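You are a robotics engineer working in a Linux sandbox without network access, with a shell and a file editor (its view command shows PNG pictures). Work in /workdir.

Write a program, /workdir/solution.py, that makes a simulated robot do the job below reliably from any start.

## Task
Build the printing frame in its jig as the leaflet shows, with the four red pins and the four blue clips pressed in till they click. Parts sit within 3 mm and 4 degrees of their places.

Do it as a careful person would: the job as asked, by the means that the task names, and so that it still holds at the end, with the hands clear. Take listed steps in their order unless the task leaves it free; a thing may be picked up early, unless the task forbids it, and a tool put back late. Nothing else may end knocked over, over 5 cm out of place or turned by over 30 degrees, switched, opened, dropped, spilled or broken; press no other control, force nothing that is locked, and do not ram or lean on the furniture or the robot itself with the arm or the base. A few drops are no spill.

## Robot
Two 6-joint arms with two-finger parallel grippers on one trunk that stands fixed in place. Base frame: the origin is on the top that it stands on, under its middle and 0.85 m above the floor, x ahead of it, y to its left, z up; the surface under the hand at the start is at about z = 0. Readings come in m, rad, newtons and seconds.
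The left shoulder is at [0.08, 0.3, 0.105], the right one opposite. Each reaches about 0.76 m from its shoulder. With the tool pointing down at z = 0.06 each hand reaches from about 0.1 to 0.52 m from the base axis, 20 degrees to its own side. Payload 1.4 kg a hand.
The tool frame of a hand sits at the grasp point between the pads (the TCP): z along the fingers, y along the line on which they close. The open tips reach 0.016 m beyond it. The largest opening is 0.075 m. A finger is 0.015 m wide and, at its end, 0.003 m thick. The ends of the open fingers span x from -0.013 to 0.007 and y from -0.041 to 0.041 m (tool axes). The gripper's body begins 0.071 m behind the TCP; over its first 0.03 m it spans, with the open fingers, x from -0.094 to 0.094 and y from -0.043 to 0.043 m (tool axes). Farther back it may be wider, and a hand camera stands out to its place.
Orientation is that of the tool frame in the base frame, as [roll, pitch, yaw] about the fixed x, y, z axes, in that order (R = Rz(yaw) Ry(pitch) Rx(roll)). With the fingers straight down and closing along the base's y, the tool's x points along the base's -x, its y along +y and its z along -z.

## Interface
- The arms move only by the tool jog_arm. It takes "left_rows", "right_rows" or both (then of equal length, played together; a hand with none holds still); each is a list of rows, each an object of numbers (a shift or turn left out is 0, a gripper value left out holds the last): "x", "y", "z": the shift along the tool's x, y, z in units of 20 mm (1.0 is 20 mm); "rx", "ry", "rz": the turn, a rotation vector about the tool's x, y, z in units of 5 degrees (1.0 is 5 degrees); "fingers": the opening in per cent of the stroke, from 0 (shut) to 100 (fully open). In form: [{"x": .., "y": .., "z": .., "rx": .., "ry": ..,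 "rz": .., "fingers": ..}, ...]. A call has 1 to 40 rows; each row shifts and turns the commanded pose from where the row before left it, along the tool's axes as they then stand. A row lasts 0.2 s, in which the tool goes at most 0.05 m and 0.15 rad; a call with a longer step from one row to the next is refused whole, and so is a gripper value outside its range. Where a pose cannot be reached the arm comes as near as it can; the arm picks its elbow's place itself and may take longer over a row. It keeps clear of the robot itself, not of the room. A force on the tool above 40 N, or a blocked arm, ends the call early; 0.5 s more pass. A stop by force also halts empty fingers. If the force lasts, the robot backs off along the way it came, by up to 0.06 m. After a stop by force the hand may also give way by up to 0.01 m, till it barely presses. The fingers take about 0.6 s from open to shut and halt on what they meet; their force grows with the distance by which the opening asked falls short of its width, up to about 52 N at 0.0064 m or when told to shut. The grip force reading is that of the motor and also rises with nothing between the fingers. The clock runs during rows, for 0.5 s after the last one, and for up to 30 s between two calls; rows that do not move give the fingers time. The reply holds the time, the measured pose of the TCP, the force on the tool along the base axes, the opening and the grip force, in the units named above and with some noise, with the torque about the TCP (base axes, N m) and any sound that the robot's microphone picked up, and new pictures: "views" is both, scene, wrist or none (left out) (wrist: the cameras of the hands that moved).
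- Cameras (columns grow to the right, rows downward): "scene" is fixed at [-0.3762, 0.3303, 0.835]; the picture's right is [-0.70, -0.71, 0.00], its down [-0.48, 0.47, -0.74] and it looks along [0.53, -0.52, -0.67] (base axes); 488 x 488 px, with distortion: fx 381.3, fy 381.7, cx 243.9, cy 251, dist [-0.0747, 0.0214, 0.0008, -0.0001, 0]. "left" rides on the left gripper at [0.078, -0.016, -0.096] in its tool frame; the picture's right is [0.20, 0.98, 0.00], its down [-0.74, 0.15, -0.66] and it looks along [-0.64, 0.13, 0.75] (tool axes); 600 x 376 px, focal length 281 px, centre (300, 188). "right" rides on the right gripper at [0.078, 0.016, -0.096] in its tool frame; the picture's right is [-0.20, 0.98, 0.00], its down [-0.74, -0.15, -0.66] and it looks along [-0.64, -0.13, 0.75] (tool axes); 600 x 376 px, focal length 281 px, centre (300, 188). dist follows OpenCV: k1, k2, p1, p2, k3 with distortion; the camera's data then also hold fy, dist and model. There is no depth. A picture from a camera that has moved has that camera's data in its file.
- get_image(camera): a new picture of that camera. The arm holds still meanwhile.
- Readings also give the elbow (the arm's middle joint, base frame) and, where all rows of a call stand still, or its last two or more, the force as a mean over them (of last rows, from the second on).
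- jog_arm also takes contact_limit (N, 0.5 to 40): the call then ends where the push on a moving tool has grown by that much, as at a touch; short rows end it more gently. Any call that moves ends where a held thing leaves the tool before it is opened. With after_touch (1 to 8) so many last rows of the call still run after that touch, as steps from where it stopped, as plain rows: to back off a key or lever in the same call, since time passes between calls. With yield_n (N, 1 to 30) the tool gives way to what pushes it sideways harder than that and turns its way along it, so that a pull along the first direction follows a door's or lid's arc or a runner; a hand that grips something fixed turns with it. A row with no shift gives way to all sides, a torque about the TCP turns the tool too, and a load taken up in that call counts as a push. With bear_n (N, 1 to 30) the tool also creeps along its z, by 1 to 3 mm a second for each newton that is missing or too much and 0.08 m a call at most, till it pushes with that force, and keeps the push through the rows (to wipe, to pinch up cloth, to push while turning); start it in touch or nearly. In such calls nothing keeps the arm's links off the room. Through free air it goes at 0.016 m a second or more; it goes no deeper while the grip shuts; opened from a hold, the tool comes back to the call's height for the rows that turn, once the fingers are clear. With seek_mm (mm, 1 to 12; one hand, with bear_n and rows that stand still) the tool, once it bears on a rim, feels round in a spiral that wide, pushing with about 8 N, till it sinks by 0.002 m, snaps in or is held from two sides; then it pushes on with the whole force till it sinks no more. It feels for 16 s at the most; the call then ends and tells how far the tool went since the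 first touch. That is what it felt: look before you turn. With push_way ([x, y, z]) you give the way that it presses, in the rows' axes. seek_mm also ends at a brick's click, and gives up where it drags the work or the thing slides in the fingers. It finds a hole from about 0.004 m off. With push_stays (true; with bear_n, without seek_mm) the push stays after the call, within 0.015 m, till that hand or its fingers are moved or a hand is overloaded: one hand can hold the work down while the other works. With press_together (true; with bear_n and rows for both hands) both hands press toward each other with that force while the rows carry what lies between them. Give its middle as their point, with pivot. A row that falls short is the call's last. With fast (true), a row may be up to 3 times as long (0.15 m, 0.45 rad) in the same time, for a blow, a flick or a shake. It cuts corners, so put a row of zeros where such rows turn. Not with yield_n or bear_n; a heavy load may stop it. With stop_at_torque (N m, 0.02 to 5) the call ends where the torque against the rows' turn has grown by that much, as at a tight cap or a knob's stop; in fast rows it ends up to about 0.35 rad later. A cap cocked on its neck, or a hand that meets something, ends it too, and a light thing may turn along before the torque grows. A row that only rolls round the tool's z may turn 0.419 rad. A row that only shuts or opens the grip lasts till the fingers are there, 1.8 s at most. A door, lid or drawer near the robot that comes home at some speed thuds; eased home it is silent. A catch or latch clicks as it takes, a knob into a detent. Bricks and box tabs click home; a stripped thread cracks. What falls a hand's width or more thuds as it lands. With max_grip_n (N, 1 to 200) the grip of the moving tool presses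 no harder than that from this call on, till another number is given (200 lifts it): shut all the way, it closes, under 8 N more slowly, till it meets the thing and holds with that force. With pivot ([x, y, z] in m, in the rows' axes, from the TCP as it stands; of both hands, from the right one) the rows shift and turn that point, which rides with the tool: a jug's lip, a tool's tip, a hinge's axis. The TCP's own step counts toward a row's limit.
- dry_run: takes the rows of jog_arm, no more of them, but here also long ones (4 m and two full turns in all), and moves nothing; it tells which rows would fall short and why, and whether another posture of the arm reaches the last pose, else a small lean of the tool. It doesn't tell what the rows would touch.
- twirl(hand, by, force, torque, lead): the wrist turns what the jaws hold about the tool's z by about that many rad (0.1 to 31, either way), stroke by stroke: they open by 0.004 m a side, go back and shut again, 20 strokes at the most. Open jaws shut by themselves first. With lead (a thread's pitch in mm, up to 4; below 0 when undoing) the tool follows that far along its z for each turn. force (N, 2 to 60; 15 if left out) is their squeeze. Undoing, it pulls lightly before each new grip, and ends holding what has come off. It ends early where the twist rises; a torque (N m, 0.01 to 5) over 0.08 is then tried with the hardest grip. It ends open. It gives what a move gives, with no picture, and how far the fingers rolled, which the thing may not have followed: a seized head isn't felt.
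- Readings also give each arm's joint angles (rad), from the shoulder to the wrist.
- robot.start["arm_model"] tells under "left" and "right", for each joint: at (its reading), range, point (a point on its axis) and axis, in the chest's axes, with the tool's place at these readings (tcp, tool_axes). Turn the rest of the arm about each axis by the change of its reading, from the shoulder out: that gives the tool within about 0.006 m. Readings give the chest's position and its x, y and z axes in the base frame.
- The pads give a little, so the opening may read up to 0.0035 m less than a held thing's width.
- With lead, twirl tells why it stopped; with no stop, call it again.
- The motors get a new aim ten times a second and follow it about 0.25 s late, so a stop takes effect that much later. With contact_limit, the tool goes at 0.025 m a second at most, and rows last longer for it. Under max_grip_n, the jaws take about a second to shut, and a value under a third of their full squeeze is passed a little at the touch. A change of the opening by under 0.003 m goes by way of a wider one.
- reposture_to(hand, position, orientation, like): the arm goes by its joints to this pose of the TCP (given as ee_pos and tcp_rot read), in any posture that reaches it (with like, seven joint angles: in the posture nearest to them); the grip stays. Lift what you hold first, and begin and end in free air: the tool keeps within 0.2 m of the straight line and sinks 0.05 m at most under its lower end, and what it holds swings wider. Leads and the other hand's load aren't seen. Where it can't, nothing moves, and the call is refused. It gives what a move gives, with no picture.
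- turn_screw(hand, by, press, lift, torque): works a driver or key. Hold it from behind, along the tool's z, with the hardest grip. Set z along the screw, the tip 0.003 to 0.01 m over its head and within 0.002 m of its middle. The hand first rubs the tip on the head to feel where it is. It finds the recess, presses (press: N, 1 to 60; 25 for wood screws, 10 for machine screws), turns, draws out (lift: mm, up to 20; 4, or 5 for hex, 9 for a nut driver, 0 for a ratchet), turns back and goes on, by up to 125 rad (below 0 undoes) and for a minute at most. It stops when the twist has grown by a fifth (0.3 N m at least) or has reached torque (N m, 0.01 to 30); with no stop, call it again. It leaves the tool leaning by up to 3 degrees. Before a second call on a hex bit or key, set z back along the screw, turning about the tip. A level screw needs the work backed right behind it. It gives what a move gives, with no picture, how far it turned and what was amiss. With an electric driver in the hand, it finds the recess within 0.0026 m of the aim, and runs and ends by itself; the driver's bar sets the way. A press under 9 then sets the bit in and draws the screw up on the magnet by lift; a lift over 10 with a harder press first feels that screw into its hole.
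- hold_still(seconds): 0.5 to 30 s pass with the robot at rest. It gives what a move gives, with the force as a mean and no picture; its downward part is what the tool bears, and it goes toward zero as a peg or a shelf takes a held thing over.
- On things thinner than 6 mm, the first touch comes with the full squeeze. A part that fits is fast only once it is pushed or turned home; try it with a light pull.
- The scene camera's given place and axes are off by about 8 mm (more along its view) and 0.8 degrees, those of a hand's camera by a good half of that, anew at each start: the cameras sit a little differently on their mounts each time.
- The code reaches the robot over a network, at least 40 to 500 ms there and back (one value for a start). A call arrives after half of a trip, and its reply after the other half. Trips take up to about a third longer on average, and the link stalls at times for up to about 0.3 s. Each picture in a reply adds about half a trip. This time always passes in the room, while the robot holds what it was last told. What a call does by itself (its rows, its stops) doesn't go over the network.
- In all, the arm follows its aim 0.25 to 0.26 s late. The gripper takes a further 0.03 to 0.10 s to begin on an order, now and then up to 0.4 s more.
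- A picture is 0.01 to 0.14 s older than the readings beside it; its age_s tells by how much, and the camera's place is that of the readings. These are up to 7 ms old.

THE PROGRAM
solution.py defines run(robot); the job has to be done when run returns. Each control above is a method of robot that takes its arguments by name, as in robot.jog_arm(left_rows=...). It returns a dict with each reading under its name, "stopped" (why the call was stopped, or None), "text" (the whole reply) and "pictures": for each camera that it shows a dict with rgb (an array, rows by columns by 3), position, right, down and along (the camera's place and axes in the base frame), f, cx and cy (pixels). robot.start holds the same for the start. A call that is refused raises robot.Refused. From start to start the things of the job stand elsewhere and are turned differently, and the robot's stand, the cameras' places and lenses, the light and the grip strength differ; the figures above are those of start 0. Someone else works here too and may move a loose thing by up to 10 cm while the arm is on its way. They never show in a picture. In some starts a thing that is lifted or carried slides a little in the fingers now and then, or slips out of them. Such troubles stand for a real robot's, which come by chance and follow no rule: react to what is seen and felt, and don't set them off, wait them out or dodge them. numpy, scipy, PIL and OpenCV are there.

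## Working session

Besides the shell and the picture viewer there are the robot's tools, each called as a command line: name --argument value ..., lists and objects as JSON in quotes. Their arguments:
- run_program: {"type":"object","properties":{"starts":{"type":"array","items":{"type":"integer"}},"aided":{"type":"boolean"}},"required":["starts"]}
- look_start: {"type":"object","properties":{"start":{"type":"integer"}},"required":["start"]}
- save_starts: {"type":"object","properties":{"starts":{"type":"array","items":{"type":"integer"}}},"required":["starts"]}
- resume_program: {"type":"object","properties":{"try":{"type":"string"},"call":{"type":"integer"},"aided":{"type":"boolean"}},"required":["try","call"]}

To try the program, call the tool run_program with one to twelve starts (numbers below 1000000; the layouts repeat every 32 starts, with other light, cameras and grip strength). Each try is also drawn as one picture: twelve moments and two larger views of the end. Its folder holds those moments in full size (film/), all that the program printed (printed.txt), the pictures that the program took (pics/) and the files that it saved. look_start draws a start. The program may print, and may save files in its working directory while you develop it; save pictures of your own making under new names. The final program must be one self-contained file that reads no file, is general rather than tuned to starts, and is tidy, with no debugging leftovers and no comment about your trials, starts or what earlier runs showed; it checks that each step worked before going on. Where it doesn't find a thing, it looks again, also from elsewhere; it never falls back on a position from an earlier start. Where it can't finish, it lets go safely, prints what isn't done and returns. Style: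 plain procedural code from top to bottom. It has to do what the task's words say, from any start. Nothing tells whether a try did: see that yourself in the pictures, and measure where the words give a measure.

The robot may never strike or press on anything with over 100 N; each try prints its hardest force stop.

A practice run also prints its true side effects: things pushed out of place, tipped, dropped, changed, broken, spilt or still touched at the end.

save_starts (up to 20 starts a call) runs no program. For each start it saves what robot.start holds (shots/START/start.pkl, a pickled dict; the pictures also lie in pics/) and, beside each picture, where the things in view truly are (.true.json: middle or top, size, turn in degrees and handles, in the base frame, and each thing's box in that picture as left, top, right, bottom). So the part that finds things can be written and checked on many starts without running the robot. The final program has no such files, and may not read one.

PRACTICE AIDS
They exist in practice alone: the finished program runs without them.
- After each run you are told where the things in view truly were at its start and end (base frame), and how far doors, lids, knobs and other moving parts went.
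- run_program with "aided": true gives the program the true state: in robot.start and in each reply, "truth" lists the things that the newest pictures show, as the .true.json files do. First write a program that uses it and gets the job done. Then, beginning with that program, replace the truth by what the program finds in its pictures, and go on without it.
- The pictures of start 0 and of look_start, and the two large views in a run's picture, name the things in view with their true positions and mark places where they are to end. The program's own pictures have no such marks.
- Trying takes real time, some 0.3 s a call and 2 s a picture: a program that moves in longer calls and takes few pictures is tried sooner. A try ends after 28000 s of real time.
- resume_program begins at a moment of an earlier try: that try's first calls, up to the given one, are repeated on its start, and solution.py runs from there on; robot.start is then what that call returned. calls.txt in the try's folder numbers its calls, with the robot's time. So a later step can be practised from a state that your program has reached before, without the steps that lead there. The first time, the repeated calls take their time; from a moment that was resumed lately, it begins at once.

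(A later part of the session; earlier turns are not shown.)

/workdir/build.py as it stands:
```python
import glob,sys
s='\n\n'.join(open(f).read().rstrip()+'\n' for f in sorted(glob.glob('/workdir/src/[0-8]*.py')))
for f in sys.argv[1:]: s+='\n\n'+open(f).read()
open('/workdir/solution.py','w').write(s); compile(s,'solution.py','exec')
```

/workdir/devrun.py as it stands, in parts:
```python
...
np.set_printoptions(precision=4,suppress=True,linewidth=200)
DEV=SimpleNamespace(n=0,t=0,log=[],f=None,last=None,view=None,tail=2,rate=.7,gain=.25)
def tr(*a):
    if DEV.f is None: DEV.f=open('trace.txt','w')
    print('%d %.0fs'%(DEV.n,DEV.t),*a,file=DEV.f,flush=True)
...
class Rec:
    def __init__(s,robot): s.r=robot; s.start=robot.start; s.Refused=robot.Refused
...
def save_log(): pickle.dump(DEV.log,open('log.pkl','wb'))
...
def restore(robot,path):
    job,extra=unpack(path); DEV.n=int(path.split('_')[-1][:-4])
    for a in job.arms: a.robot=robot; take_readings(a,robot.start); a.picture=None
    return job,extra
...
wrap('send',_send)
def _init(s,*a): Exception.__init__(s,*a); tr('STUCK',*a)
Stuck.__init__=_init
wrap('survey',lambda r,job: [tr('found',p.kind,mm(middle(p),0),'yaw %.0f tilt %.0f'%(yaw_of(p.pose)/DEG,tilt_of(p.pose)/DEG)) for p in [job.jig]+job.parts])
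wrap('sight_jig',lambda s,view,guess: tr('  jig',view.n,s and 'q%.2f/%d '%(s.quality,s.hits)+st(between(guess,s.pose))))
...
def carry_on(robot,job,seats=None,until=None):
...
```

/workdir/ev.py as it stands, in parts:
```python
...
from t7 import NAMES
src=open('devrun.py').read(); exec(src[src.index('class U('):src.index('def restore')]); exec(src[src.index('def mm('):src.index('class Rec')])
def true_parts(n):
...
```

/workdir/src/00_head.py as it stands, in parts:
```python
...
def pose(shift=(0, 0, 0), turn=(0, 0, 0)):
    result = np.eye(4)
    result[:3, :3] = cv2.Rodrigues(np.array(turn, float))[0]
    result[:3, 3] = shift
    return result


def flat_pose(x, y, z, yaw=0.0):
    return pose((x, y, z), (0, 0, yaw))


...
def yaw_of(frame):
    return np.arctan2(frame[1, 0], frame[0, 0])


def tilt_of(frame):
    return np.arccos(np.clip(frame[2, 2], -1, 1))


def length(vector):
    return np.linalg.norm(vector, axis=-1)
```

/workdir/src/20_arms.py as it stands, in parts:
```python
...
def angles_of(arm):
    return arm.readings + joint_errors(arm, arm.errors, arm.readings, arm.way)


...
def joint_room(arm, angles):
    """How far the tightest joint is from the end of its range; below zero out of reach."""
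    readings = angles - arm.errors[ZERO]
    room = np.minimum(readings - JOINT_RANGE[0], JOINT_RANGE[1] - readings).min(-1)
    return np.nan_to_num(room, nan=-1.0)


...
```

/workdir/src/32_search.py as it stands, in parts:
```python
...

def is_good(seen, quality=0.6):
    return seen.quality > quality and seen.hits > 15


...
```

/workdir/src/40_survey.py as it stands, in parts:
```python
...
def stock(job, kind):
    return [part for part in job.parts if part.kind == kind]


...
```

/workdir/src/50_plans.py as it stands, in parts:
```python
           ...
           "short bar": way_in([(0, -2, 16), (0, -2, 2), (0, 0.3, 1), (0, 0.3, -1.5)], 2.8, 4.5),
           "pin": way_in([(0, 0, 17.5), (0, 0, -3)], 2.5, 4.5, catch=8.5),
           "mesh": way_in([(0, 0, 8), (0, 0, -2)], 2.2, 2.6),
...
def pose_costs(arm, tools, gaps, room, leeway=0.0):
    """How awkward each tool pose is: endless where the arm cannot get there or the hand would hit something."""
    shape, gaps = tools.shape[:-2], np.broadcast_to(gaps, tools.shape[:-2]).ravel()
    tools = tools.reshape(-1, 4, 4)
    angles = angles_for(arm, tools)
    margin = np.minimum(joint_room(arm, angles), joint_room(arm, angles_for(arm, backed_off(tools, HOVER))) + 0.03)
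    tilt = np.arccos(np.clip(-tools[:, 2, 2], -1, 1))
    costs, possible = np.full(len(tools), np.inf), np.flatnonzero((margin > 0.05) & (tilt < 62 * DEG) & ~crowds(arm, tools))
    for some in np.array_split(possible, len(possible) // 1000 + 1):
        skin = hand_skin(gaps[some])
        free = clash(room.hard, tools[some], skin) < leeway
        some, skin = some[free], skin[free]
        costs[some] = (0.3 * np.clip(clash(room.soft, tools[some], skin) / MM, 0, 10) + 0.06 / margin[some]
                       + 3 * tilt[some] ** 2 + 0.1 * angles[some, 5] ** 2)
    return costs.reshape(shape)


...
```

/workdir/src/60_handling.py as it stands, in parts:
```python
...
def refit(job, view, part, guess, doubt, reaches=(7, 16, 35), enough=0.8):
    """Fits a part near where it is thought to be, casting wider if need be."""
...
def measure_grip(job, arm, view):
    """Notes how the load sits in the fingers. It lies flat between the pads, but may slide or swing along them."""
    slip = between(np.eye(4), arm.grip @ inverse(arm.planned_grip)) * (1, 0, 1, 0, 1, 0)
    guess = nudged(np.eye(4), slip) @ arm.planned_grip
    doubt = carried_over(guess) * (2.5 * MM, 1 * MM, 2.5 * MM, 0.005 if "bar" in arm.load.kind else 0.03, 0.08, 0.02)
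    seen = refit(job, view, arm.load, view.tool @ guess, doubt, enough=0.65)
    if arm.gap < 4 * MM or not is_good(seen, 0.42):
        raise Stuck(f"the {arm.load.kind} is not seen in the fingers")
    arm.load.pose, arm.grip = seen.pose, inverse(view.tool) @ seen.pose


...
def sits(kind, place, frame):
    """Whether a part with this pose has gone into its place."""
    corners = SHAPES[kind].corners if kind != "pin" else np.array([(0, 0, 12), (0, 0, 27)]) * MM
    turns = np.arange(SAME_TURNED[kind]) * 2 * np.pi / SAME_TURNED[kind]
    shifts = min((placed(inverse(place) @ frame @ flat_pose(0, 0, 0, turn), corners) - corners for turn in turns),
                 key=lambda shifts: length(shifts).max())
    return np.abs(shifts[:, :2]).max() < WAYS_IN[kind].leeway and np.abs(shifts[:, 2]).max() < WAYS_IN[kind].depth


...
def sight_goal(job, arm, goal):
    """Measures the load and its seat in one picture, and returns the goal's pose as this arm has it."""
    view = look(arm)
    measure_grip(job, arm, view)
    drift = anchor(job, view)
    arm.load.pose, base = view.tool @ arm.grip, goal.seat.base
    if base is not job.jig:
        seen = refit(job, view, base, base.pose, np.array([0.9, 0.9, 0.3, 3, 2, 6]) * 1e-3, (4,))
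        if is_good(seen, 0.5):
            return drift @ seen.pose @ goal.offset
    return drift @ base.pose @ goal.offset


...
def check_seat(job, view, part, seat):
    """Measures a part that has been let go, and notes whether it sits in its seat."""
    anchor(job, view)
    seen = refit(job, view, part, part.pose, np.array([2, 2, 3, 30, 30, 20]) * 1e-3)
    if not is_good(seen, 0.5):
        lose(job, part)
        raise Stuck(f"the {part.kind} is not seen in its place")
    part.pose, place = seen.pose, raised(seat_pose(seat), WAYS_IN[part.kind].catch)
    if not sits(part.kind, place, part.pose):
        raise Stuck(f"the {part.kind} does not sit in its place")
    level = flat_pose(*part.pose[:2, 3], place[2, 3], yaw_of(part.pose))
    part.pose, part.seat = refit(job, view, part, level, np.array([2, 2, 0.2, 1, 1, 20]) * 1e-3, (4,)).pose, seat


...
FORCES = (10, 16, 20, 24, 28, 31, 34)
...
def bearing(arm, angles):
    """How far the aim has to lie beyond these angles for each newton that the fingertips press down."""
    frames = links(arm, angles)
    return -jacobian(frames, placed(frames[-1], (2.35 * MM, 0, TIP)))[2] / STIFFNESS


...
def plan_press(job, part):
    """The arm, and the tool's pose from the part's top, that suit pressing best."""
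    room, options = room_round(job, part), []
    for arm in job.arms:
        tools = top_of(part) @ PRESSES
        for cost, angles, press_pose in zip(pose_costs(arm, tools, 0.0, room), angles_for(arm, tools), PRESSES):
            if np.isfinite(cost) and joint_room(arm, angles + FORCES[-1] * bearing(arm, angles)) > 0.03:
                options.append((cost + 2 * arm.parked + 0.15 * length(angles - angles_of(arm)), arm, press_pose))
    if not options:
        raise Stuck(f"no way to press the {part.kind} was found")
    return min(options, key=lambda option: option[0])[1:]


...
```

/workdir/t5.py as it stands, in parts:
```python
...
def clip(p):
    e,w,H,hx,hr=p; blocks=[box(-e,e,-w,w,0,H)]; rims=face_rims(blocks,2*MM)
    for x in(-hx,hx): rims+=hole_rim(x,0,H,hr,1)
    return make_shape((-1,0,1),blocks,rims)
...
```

```bash
cd /workdir && awk '$1>=345 && $1<=377' runs/019_start1/trace.txt | grep "push\|fit jig\|STOP\|SOUND\|drive" | cut -c1-140 | grep -v "^36[5-9]\|^37[0-5]"; python3 sv.py -1.5 019_start1 343,346,376,382
```

```text
345 901s   drive l 7 err 1.0 0.7 0.2 | 0.2 0.3 0.1 dq 2 2 -3 6 -3 4 bias -0 -4 5 -4 -1 1 way +--+-+
345 901s   fit jig pic 345 q0.93/42 -1.9 -0.3 0.9 | -0.1 0.0 0.0
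346 903s   drive l 6 err 0.0 0.7 -0.1 | -0.2 -0.0 0.2 dq 0 -1 2 -1 3 3 bias -0 -4 5 -4 -1 -0 way -++-+-
346 903s   fit jig pic 346 q0.94/48 -1.5 0.8 -0.2 | -0.1 -0.1 -0.1
347 905s   drive l 3 err -0.8 -0.4 -0.3 | -0.2 -0.2 0.0 dq -2 -1 0 -2 4 -1 bias 0 -3 5 -3 -1 0 way -++-+-
348 906s   drive l 5 err -6.9 0.1 -2.3 | -0.1 -1.4 0.1 dq -1 -3 -8 -13 1 -0 bias 0 -3 5 -3 -1 0 way +++---
349 908s   push 215.3 -176.0 62.2 [0.3, -1.6, 8.4]
350 909s   push 214.8 -176.7 55.7 [0.3, -4.6, 12.3]
351 911s   push 214.1 -176.6 50.2 [0.2, -2.5, 14.0]
352 912s   push 213.1 -175.6 45.8 [0.3, -4.4, 18.3]
353 914s   push 212.4 -176.4 42.6 [0.7, -4.2, 21.7]
354 916s STOPPED stopped in row 4 (left hand): the arm was blocked (hand on something outside); the commanded pose is now the measured one
357 920s   drive l 7 err 0.4 0.6 0.2 | -0.1 0.2 -0.1 dq 1 2 -3 4 1 -1 bias -0 -4 5 -4 -1 0 way ++-+--
358 922s   drive l 7 err -2.3 0.0 -2.8 | -0.2 -0.6 -0.0 dq -1 -8 2 -4 4 -2 bias -0 -2 5 -3 -2 0 way +-+-++
358 922s   fit jig pic 358 q0.94/44 -0.9 0.0 0.1 | -0.1 -0.0 0.0
359 924s   drive l 4 err -0.3 -0.1 0.0 | 0.2 -0.1 0.2 dq 0 -1 1 -2 -3 5 bias -0 -2 4 -3 -1 0 way +++--+
360 926s   drive l 5 err 0.6 0.5 1.6 | 0.1 -0.0 0.1 dq 2 2 4 -6 -3 3 bias -0 -2 4 -3 -1 0 way +++-+-
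361 927s SOUND snap
361 927s   push 217.1 -173.2 61.5 [0.8, -2.0, 7.4]
362 928s   push 216.4 -173.3 55.9 [-1.1, -3.4, 15.2]
364 933s   drive l 9 err 1.7 1.0 0.9 | -0.4 0.1 0.0 dq -0 -3 11 -6 6 1 bias -0 -2 4 -3 -1 0 way ---+++
376 972s   drive l 33 err 0.7 0.7 0.1 | -0.0 0.2 -0.3 dq 2 3 -3 4 1 -3 bias -1 -4 4 -2 -1 2 way -+--+-
376 972s   fit jig pic 376 q1.00/65 0.5 0.2 -0.9 | 0.0 -0.1 -0.1
377 974s   drive l 4 err -0.5 1.6 -0.9 | -0.2 -0.4 0.0 dq 3 -4 1 -5 -0 3 bias -1 -3 4 -0 -1 1 way -++-++
377 974s   fit jig pic 377 q1.00/63 0.2 0.6 -0.8 | 0.0 -0.0 -0.1
```

View /workdir/v/a.png

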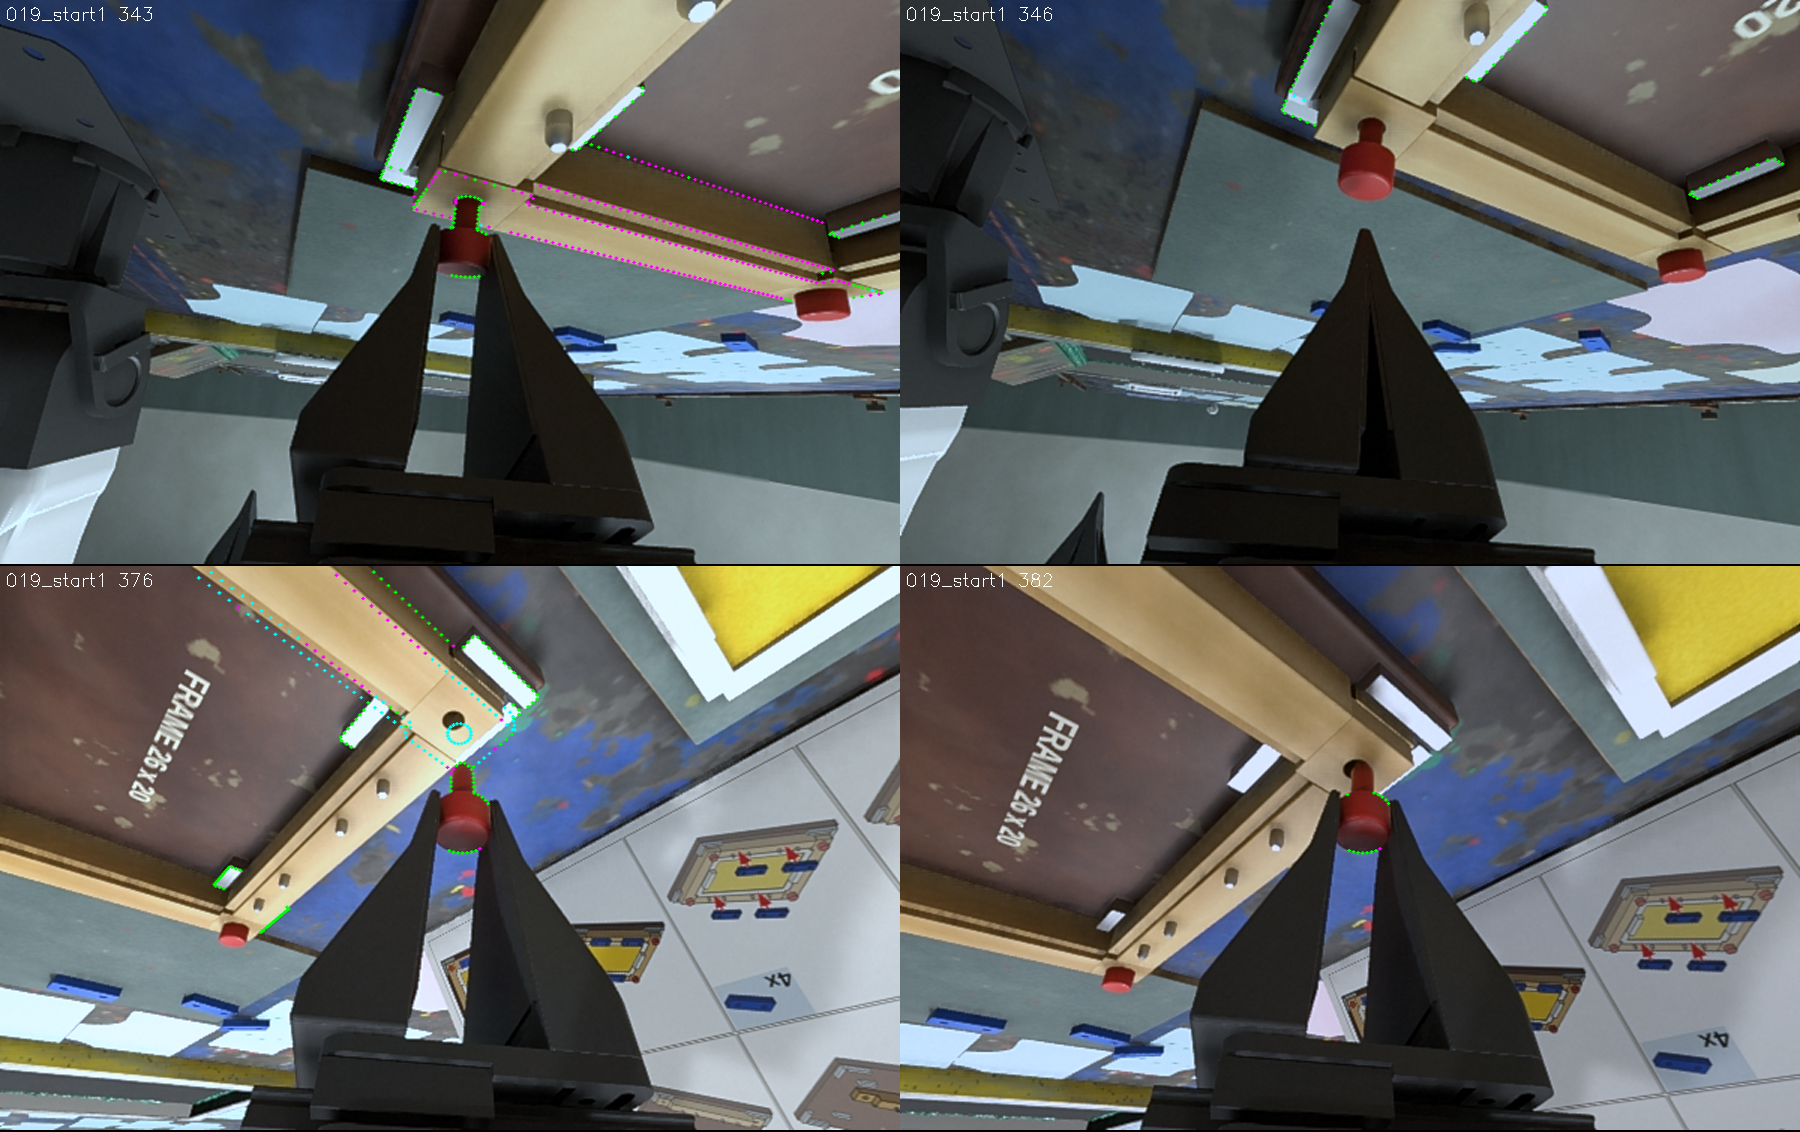

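```bash
cd /workdir && export OMP_NUM_THREADS=1
cat > ed.py <<'E'
def sub(p,*pairs):
    p=p if '.' in p else __import__('glob').glob('/workdir/src/%s*'%p)[0]
    s=open(p).read()
    for a,b in pairs:
        assert a in s,(p,a); s=s.replace(a,b)
    open(p,'w').write(s)
def cut(p,a,b,new):
    p=p if '.' in p else __import__('glob').glob('/workdir/src/%s*'%p)[0]
    s=open(p).read(); i=s.index(a); j=s.index(b,i) if b else len(s); open(p,'w').write(s[:i]+new+s[j:])
E
python3 - <<'E'
from ed import *
sub('32',('seen.quality > quality and seen.hits > 15','seen.quality > quality and seen.hits > hits'),('quality=0.6):','quality=0.6, hits=15):'))
sub('60',('is_good(seen, 0.42)','is_good(seen, 0.42, 7)'),('[(0, 0, 12), (0, 0, 27)]','[(0, 0, 2), (0, 0, 27)]'),
('''np.array([0.9, 0.9, 0.3, 3, 2, 6]) * 1e-3, (4,))
        if is_good(seen, 0.5):
            return drift @ seen.pose @ goal.offset
''','''np.array([1.2, 1.2, 0.3, 3, 2, 8]) * 1e-3, (4, 8), 0.7)
        if is_good(seen, 0.5):
            base.pose = levelled(seen.pose, base.pose[2, 3])
            return drift @ seen.pose @ goal.offset
'''),
('''    level = flat_pose(*part.pose[:2, 3], place[2, 3], yaw_of(part.pose))
    part.pose, part.seat = refit(job, view, part, level, np.array([2, 2, 0.2, 1, 1, 20]) * 1e-3, (4,)).pose, seat
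''','''    if seat.base is job.jig:
        seen = refit(job, view, part, levelled(part.pose, place[2, 3]), np.array([2, 2, 0.2, 1, 1, 20]) * 1e-3, (4,))
    part.pose, part.seat = levelled(seen.pose, place[2, 3]) if seat.base is job.jig else place, seat
'''),
('''            if np.isfinite(cost) and joint_room(arm, angles + FORCES[-1] * bearing(arm, angles)) > 0.03:
                options.append((cost + 2 * arm.parked + 0.15 * length(angles - angles_of(arm)), arm, press_pose))
''','''            if np.isfinite(cost) and joint_room(arm, angles + (push := FORCES[-1] * bearing(arm, angles))) > 0.03:
                cost += (length(push[3:]) / 0.12) ** 2 + 1.5 * arm.parked + 0.15 * length(angles - angles_of(arm))
                options.append((cost, arm, press_pose))
'''))
sub('00',('def tilt_of(','''def levelled(frame, height):
    return flat_pose(*frame[:2, 3], height, yaw_of(frame))


def tilt_of('''))
sub('50',('(0, 0, -3)], 2.5, 4.5','(0, 0, -3)], 4, 6'),
('''    tilt = np.arccos(np.clip(-tools[:, 2, 2], -1, 1))
''','''    tilt = np.arccos(np.clip(-tools[:, 2, 2], -1, 1))
    slant = np.arccos(tools[:, 2, :3] @ arm.mount[:3, 3] / length(arm.mount[:3, 3]))
'''),('''+ 3 * tilt[some] ** 2 + 0.1 * angles[some, 5] ** 2)''','''+ 3 * tilt[some] ** 2 + 5 * np.clip(slant[some] - 0.7, 0, None) ** 2 + 0.1 * angles[some, 5] ** 2)'''))
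sub('devrun.py',("def _init(s,*a): Exception.__init__(s,*a); tr('STUCK',*a)","def _init(s,*a):\n    Exception.__init__(s,*a); tr('STUCK',*a); DEV.stuck+=1\n    if DEV.stuck>DEV.cap: print('too many:',*a); raise SystemExit"),('tail=2,rate=.7,gain=.25','stuck=0,cap=5'))
E
cat > x5.py <<'E'
def run(robot):
    robot=Rec(robot)
    try:
        job,seats=restore(robot,'/workdir/runs/019_start1/ck_364.pkl')
        for b in stock(job,'short bar'): b.pose=levelled(b.pose,.016)
        carry_on(robot,job,seats)
    finally: save_log()
E
python3 build.py devrun.py x5.py; grep -c . runs/019_start1/calls.txt; sed -n '317,321p;362,366p' runs/019_start1/calls.txt; head -3 runs/019_start1/calls.txt
```

```text
615
317 833.9 s jog_arm
318 836.1 s jog_arm
319 839.0 s jog_arm
320 840.5 s jog_arm
321 842.3 s jog_arm
362 928.5 s jog_arm
363 930.1 s jog_arm
364 933.0 s jog_arm
365 941.9 s jog_arm
366 943.8 s jog_arm
1 6.5 s jog_arm
2 13.3 s jog_arm
3 22.6 s jog_arm
```

```bash
cd /workdir; ls; wc -l src/*; cat x5.py; cat devrun.py; cat x2.py
```

```text
__pycache__
ba2.py
build.py
dbg.py
dev.py
devrun.py
ed.py
errm.py
errm2.py
ev.py
g1.pkl
kin.py
lagm.py
lay.py
lay2.py
mont.py
o1.txt
o2.txt
ortho.py
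pics
plot.py
runs
sfm.py
shots
solution.py
src
start0
sv.py
t1.py
t10.py
t11.py
t12.py
t13.py
t14.py
t2.py
t3.py
t4.py
t5.py
t6.py
t7.py
t8.py
t9.py
v
x1.py
x2.py
x3.py
x4.py
x5.py
   80 src/00_head.py
  154 src/10_shapes.py
  140 src/20_arms.py
   35 src/22_room.py
  175 src/25_motion.py
  149 src/30_edges.py
  153 src/32_search.py
  154 src/35_looking.py
   68 src/40_survey.py
  212 src/50_plans.py
  218 src/60_handling.py
   93 src/80_run.py
 1631 total
def run(robot):
    robot=Rec(robot)
    try:
        job,seats=restore(robot,'/workdir/runs/019_start1/ck_364.pkl')
        for b in stock(job,'short bar'): b.pose=levelled(b.pose,.016)
        carry_on(robot,job,seats)
    finally: save_log()
"""dev helpers appended to the built program"""
import pickle,time,sys,os,copy
np.set_printoptions(precision=4,suppress=True,linewidth=200)
DEV=SimpleNamespace(n=0,t=0,log=[],f=None,last=None,view=None,stuck=0,cap=5)
def tr(*a):
    if DEV.f is None: DEV.f=open('trace.txt','w')
    print('%d %.0fs'%(DEV.n,DEV.t),*a,file=DEV.f,flush=True)
def mm(v,d=1): return ' '.join('%.*f'%(d,x*1000) for x in np.ravel(v))
def st(v): return mm(v[:3])+' | '+' '.join('%.1f'%(x/DEG) for x in v[3:])
class Rec:
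    def __init__(s,robot): s.r=robot; s.start=robot.start; s.Refused=robot.Refused
    def __getattr__(s,n):
        if n=='r' or n.startswith('__'): raise AttributeError(n)
        def f(**k):
            r=getattr(s.r,n)(**k); DEV.n+=1; DEV.t=r.get('t',DEV.t); DEV.last=r
            DEV.log.append(('call',DEV.n,n,k,{a:b for a,b in r.items() if a!='pictures'}))
            if r.get('stopped'): tr('STOPPED',r['stopped'])
            for a in r:
                if 'hear' in a: tr('SOUND',r[a])
            if 'short by' in r['text']: tr('SHORT',[l for l in r['text'].split('\n') if 'short by' in l][0][-110:])
            return r
        return f
def save_log(): pickle.dump(DEV.log,open('log.pkl','wb'))
def slim(job):
    j=copy.copy(job); j.arms=[copy.copy(a) for a in job.arms]
    for a in j.arms: a.robot=None; a.picture=None; a.reply=None; a.walls=None
    j.ground=np.packbits(job.ground>0) if job.ground is not None else None
    return j
class P(pickle.Pickler):
    def persistent_id(s,o):
        if isinstance(o,SimpleNamespace) and hasattr(o,'rims'): return [k for k,v in SHAPES.items() if v is o][0]
class U(pickle.Unpickler):
    def persistent_load(s,k): return SHAPES[k]
def checkpoint(job,tag,extra=None):
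    P(open('ck_%d.pkl'%DEV.n,'wb')).dump((slim(job),extra)); tr('CHECKPOINT',tag)
def unpack(path):
    job,extra=U(open(path,'rb')).load()
    job.ground=np.float32(np.unpackbits(job.ground)[:MAP_X.size].reshape(MAP_X.shape)*BOARD)
    for a in job.arms: a.walls=walls_round(job.jig.pose[:2,3])
    for p in job.parts: p.__dict__.setdefault('home',bool(p.seat))
    return job,extra
def restore(robot,path):
    job,extra=unpack(path); DEV.n=int(path.split('_')[-1][:-4])
    for a in job.arms: a.robot=robot; take_readings(a,robot.start); a.picture=None
    return job,extra
def wrap(name,after):
    f=globals()[name]
    def g(*a,**k):
        r=f(*a,**k); after(r,*a,**k); return r
    globals()[name]=g
def _look(v,arm):
    v.n=DEV.n; v.name=arm.name; v.gap=arm.gap
    DEV.log.append(('view',DEV.n,arm.name,dict(tool=v.tool,camera=v.camera,gap=arm.gap,readings=v.readings,way=v.way,focal=v.focal,centre=v.centre)))
def _refit(s,job,view,part,guess,*a,**k):
    tr('  fit',part.kind,'pic',view.n,'q%.2f/%d'%(s.quality,s.hits),st(between(guess,s.pose)))
    DEV.log.append(('fit',view.n,view.name,dict(kind=part.kind,guess=guess,pose=s.pose,tool=view.tool,camera=view.camera,doubt=a[0],q=s.quality,others=[(o.kind,o.pose) for o in others_than(job,part)])))
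def _drive(r,arm,path,*a,**k):
    if len(path): tr('  drive',arm.name[0],len(path),'err',st(between(tool_at(arm,path[-1]),tool_of(arm))),'dq',mm(angles_of(arm)-path[-1],0),'bias',mm(arm.bias,0),'way',''.join('-0+'[int(w)+1] for w in arm.way))
def _plan(c,job,part,seats,arms):
    G=GRASPS[part.kind]; tr('plan',part.kind,mm(middle(part),0),'tilt %.0f'%(tilt_of(part.pose)/DEG),c.arm.name,'cost %.1f'%c.cost,'g',c.grasp,'tooltilt %.0f'%(180-tilt_of(part.pose@G.poses[c.grasp])/DEG),'open',mm(G.openings[c.grasp],0),len(c.goals))
wrap('look',_look); wrap('refit',_refit); wrap('drive',_drive); wrap('plan',_plan)
wrap('measure_grip',lambda r,job,arm,view: tr('  grip gap',mm(arm.gap),'mid',mm(placed(arm.grip,arm.load.shape.middle))))
wrap('sight_goal',lambda t,job,arm,goal: tr('  at',st(between(t,tool_of(arm)@arm.grip))))
wrap('sits',lambda r,kind,place,frame: tr('sits',kind,r,st(between(place,frame))))
wrap('plan_press',lambda r,job,part: tr('press',r[0].name,'tilt %.0f'%(180-tilt_of(r[1])/DEG)))
wrap('best_goal',lambda g,job,arm,seats,c: tr('goal',mm(g.pose[:3,3],0),'seat' if g.seat is seats[0] else 'other' if g.seat else 'station'))
def _send(r,arm,aims,**k):
    if k.get('rest')==2: tr('  push',mm(tool_of(arm)[:3,3]),arm.reply[arm.name+'_force'])
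wrap('send',_send)
def _init(s,*a):
    Exception.__init__(s,*a); tr('STUCK',*a); DEV.stuck+=1
    if DEV.stuck>DEV.cap: print('too many:',*a); raise SystemExit
Stuck.__init__=_init
wrap('survey',lambda r,job: [tr('found',p.kind,mm(middle(p),0),'yaw %.0f tilt %.0f'%(yaw_of(p.pose)/DEG,tilt_of(p.pose)/DEG)) for p in [job.jig]+job.parts])
wrap('sight_jig',lambda s,view,guess: tr('  jig',view.n,s and 'q%.2f/%d '%(s.quality,s.hits)+st(between(guess,s.pose))))
wrap('calibrate',lambda r,job,arm,d: tr('errors',*[mm(arm.errors[s],0)+' /' for s in(AT_FOOT,ZERO,MOUNT)]))
def truth(reply,name): return [t for t in reply.get('truth',[]) if name in t['name']]

def carry_on(robot,job,seats=None,until=None):
    try:
        for kind in ORDER:
            done=sum(p.home for p in stock(job,kind))
            if done==KINDS[kind].count: continue
            if not seats or seats[0].kind!=kind: seats=seats_for(job,kind)[done:]
            while seats:
                fill_seat(job,seats); seats=seats[1:]; checkpoint(job,kind,seats)
            if kind==until: break
    except (Stuck,robot.Refused) as e: print('GAVE UP',e)
    finish(job)
def run(robot):
    robot=Rec(robot)
    try:
        job=new_job(robot); survey(job); checkpoint(job,'survey'); carry_on(robot,job)
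    finally: save_log()
```

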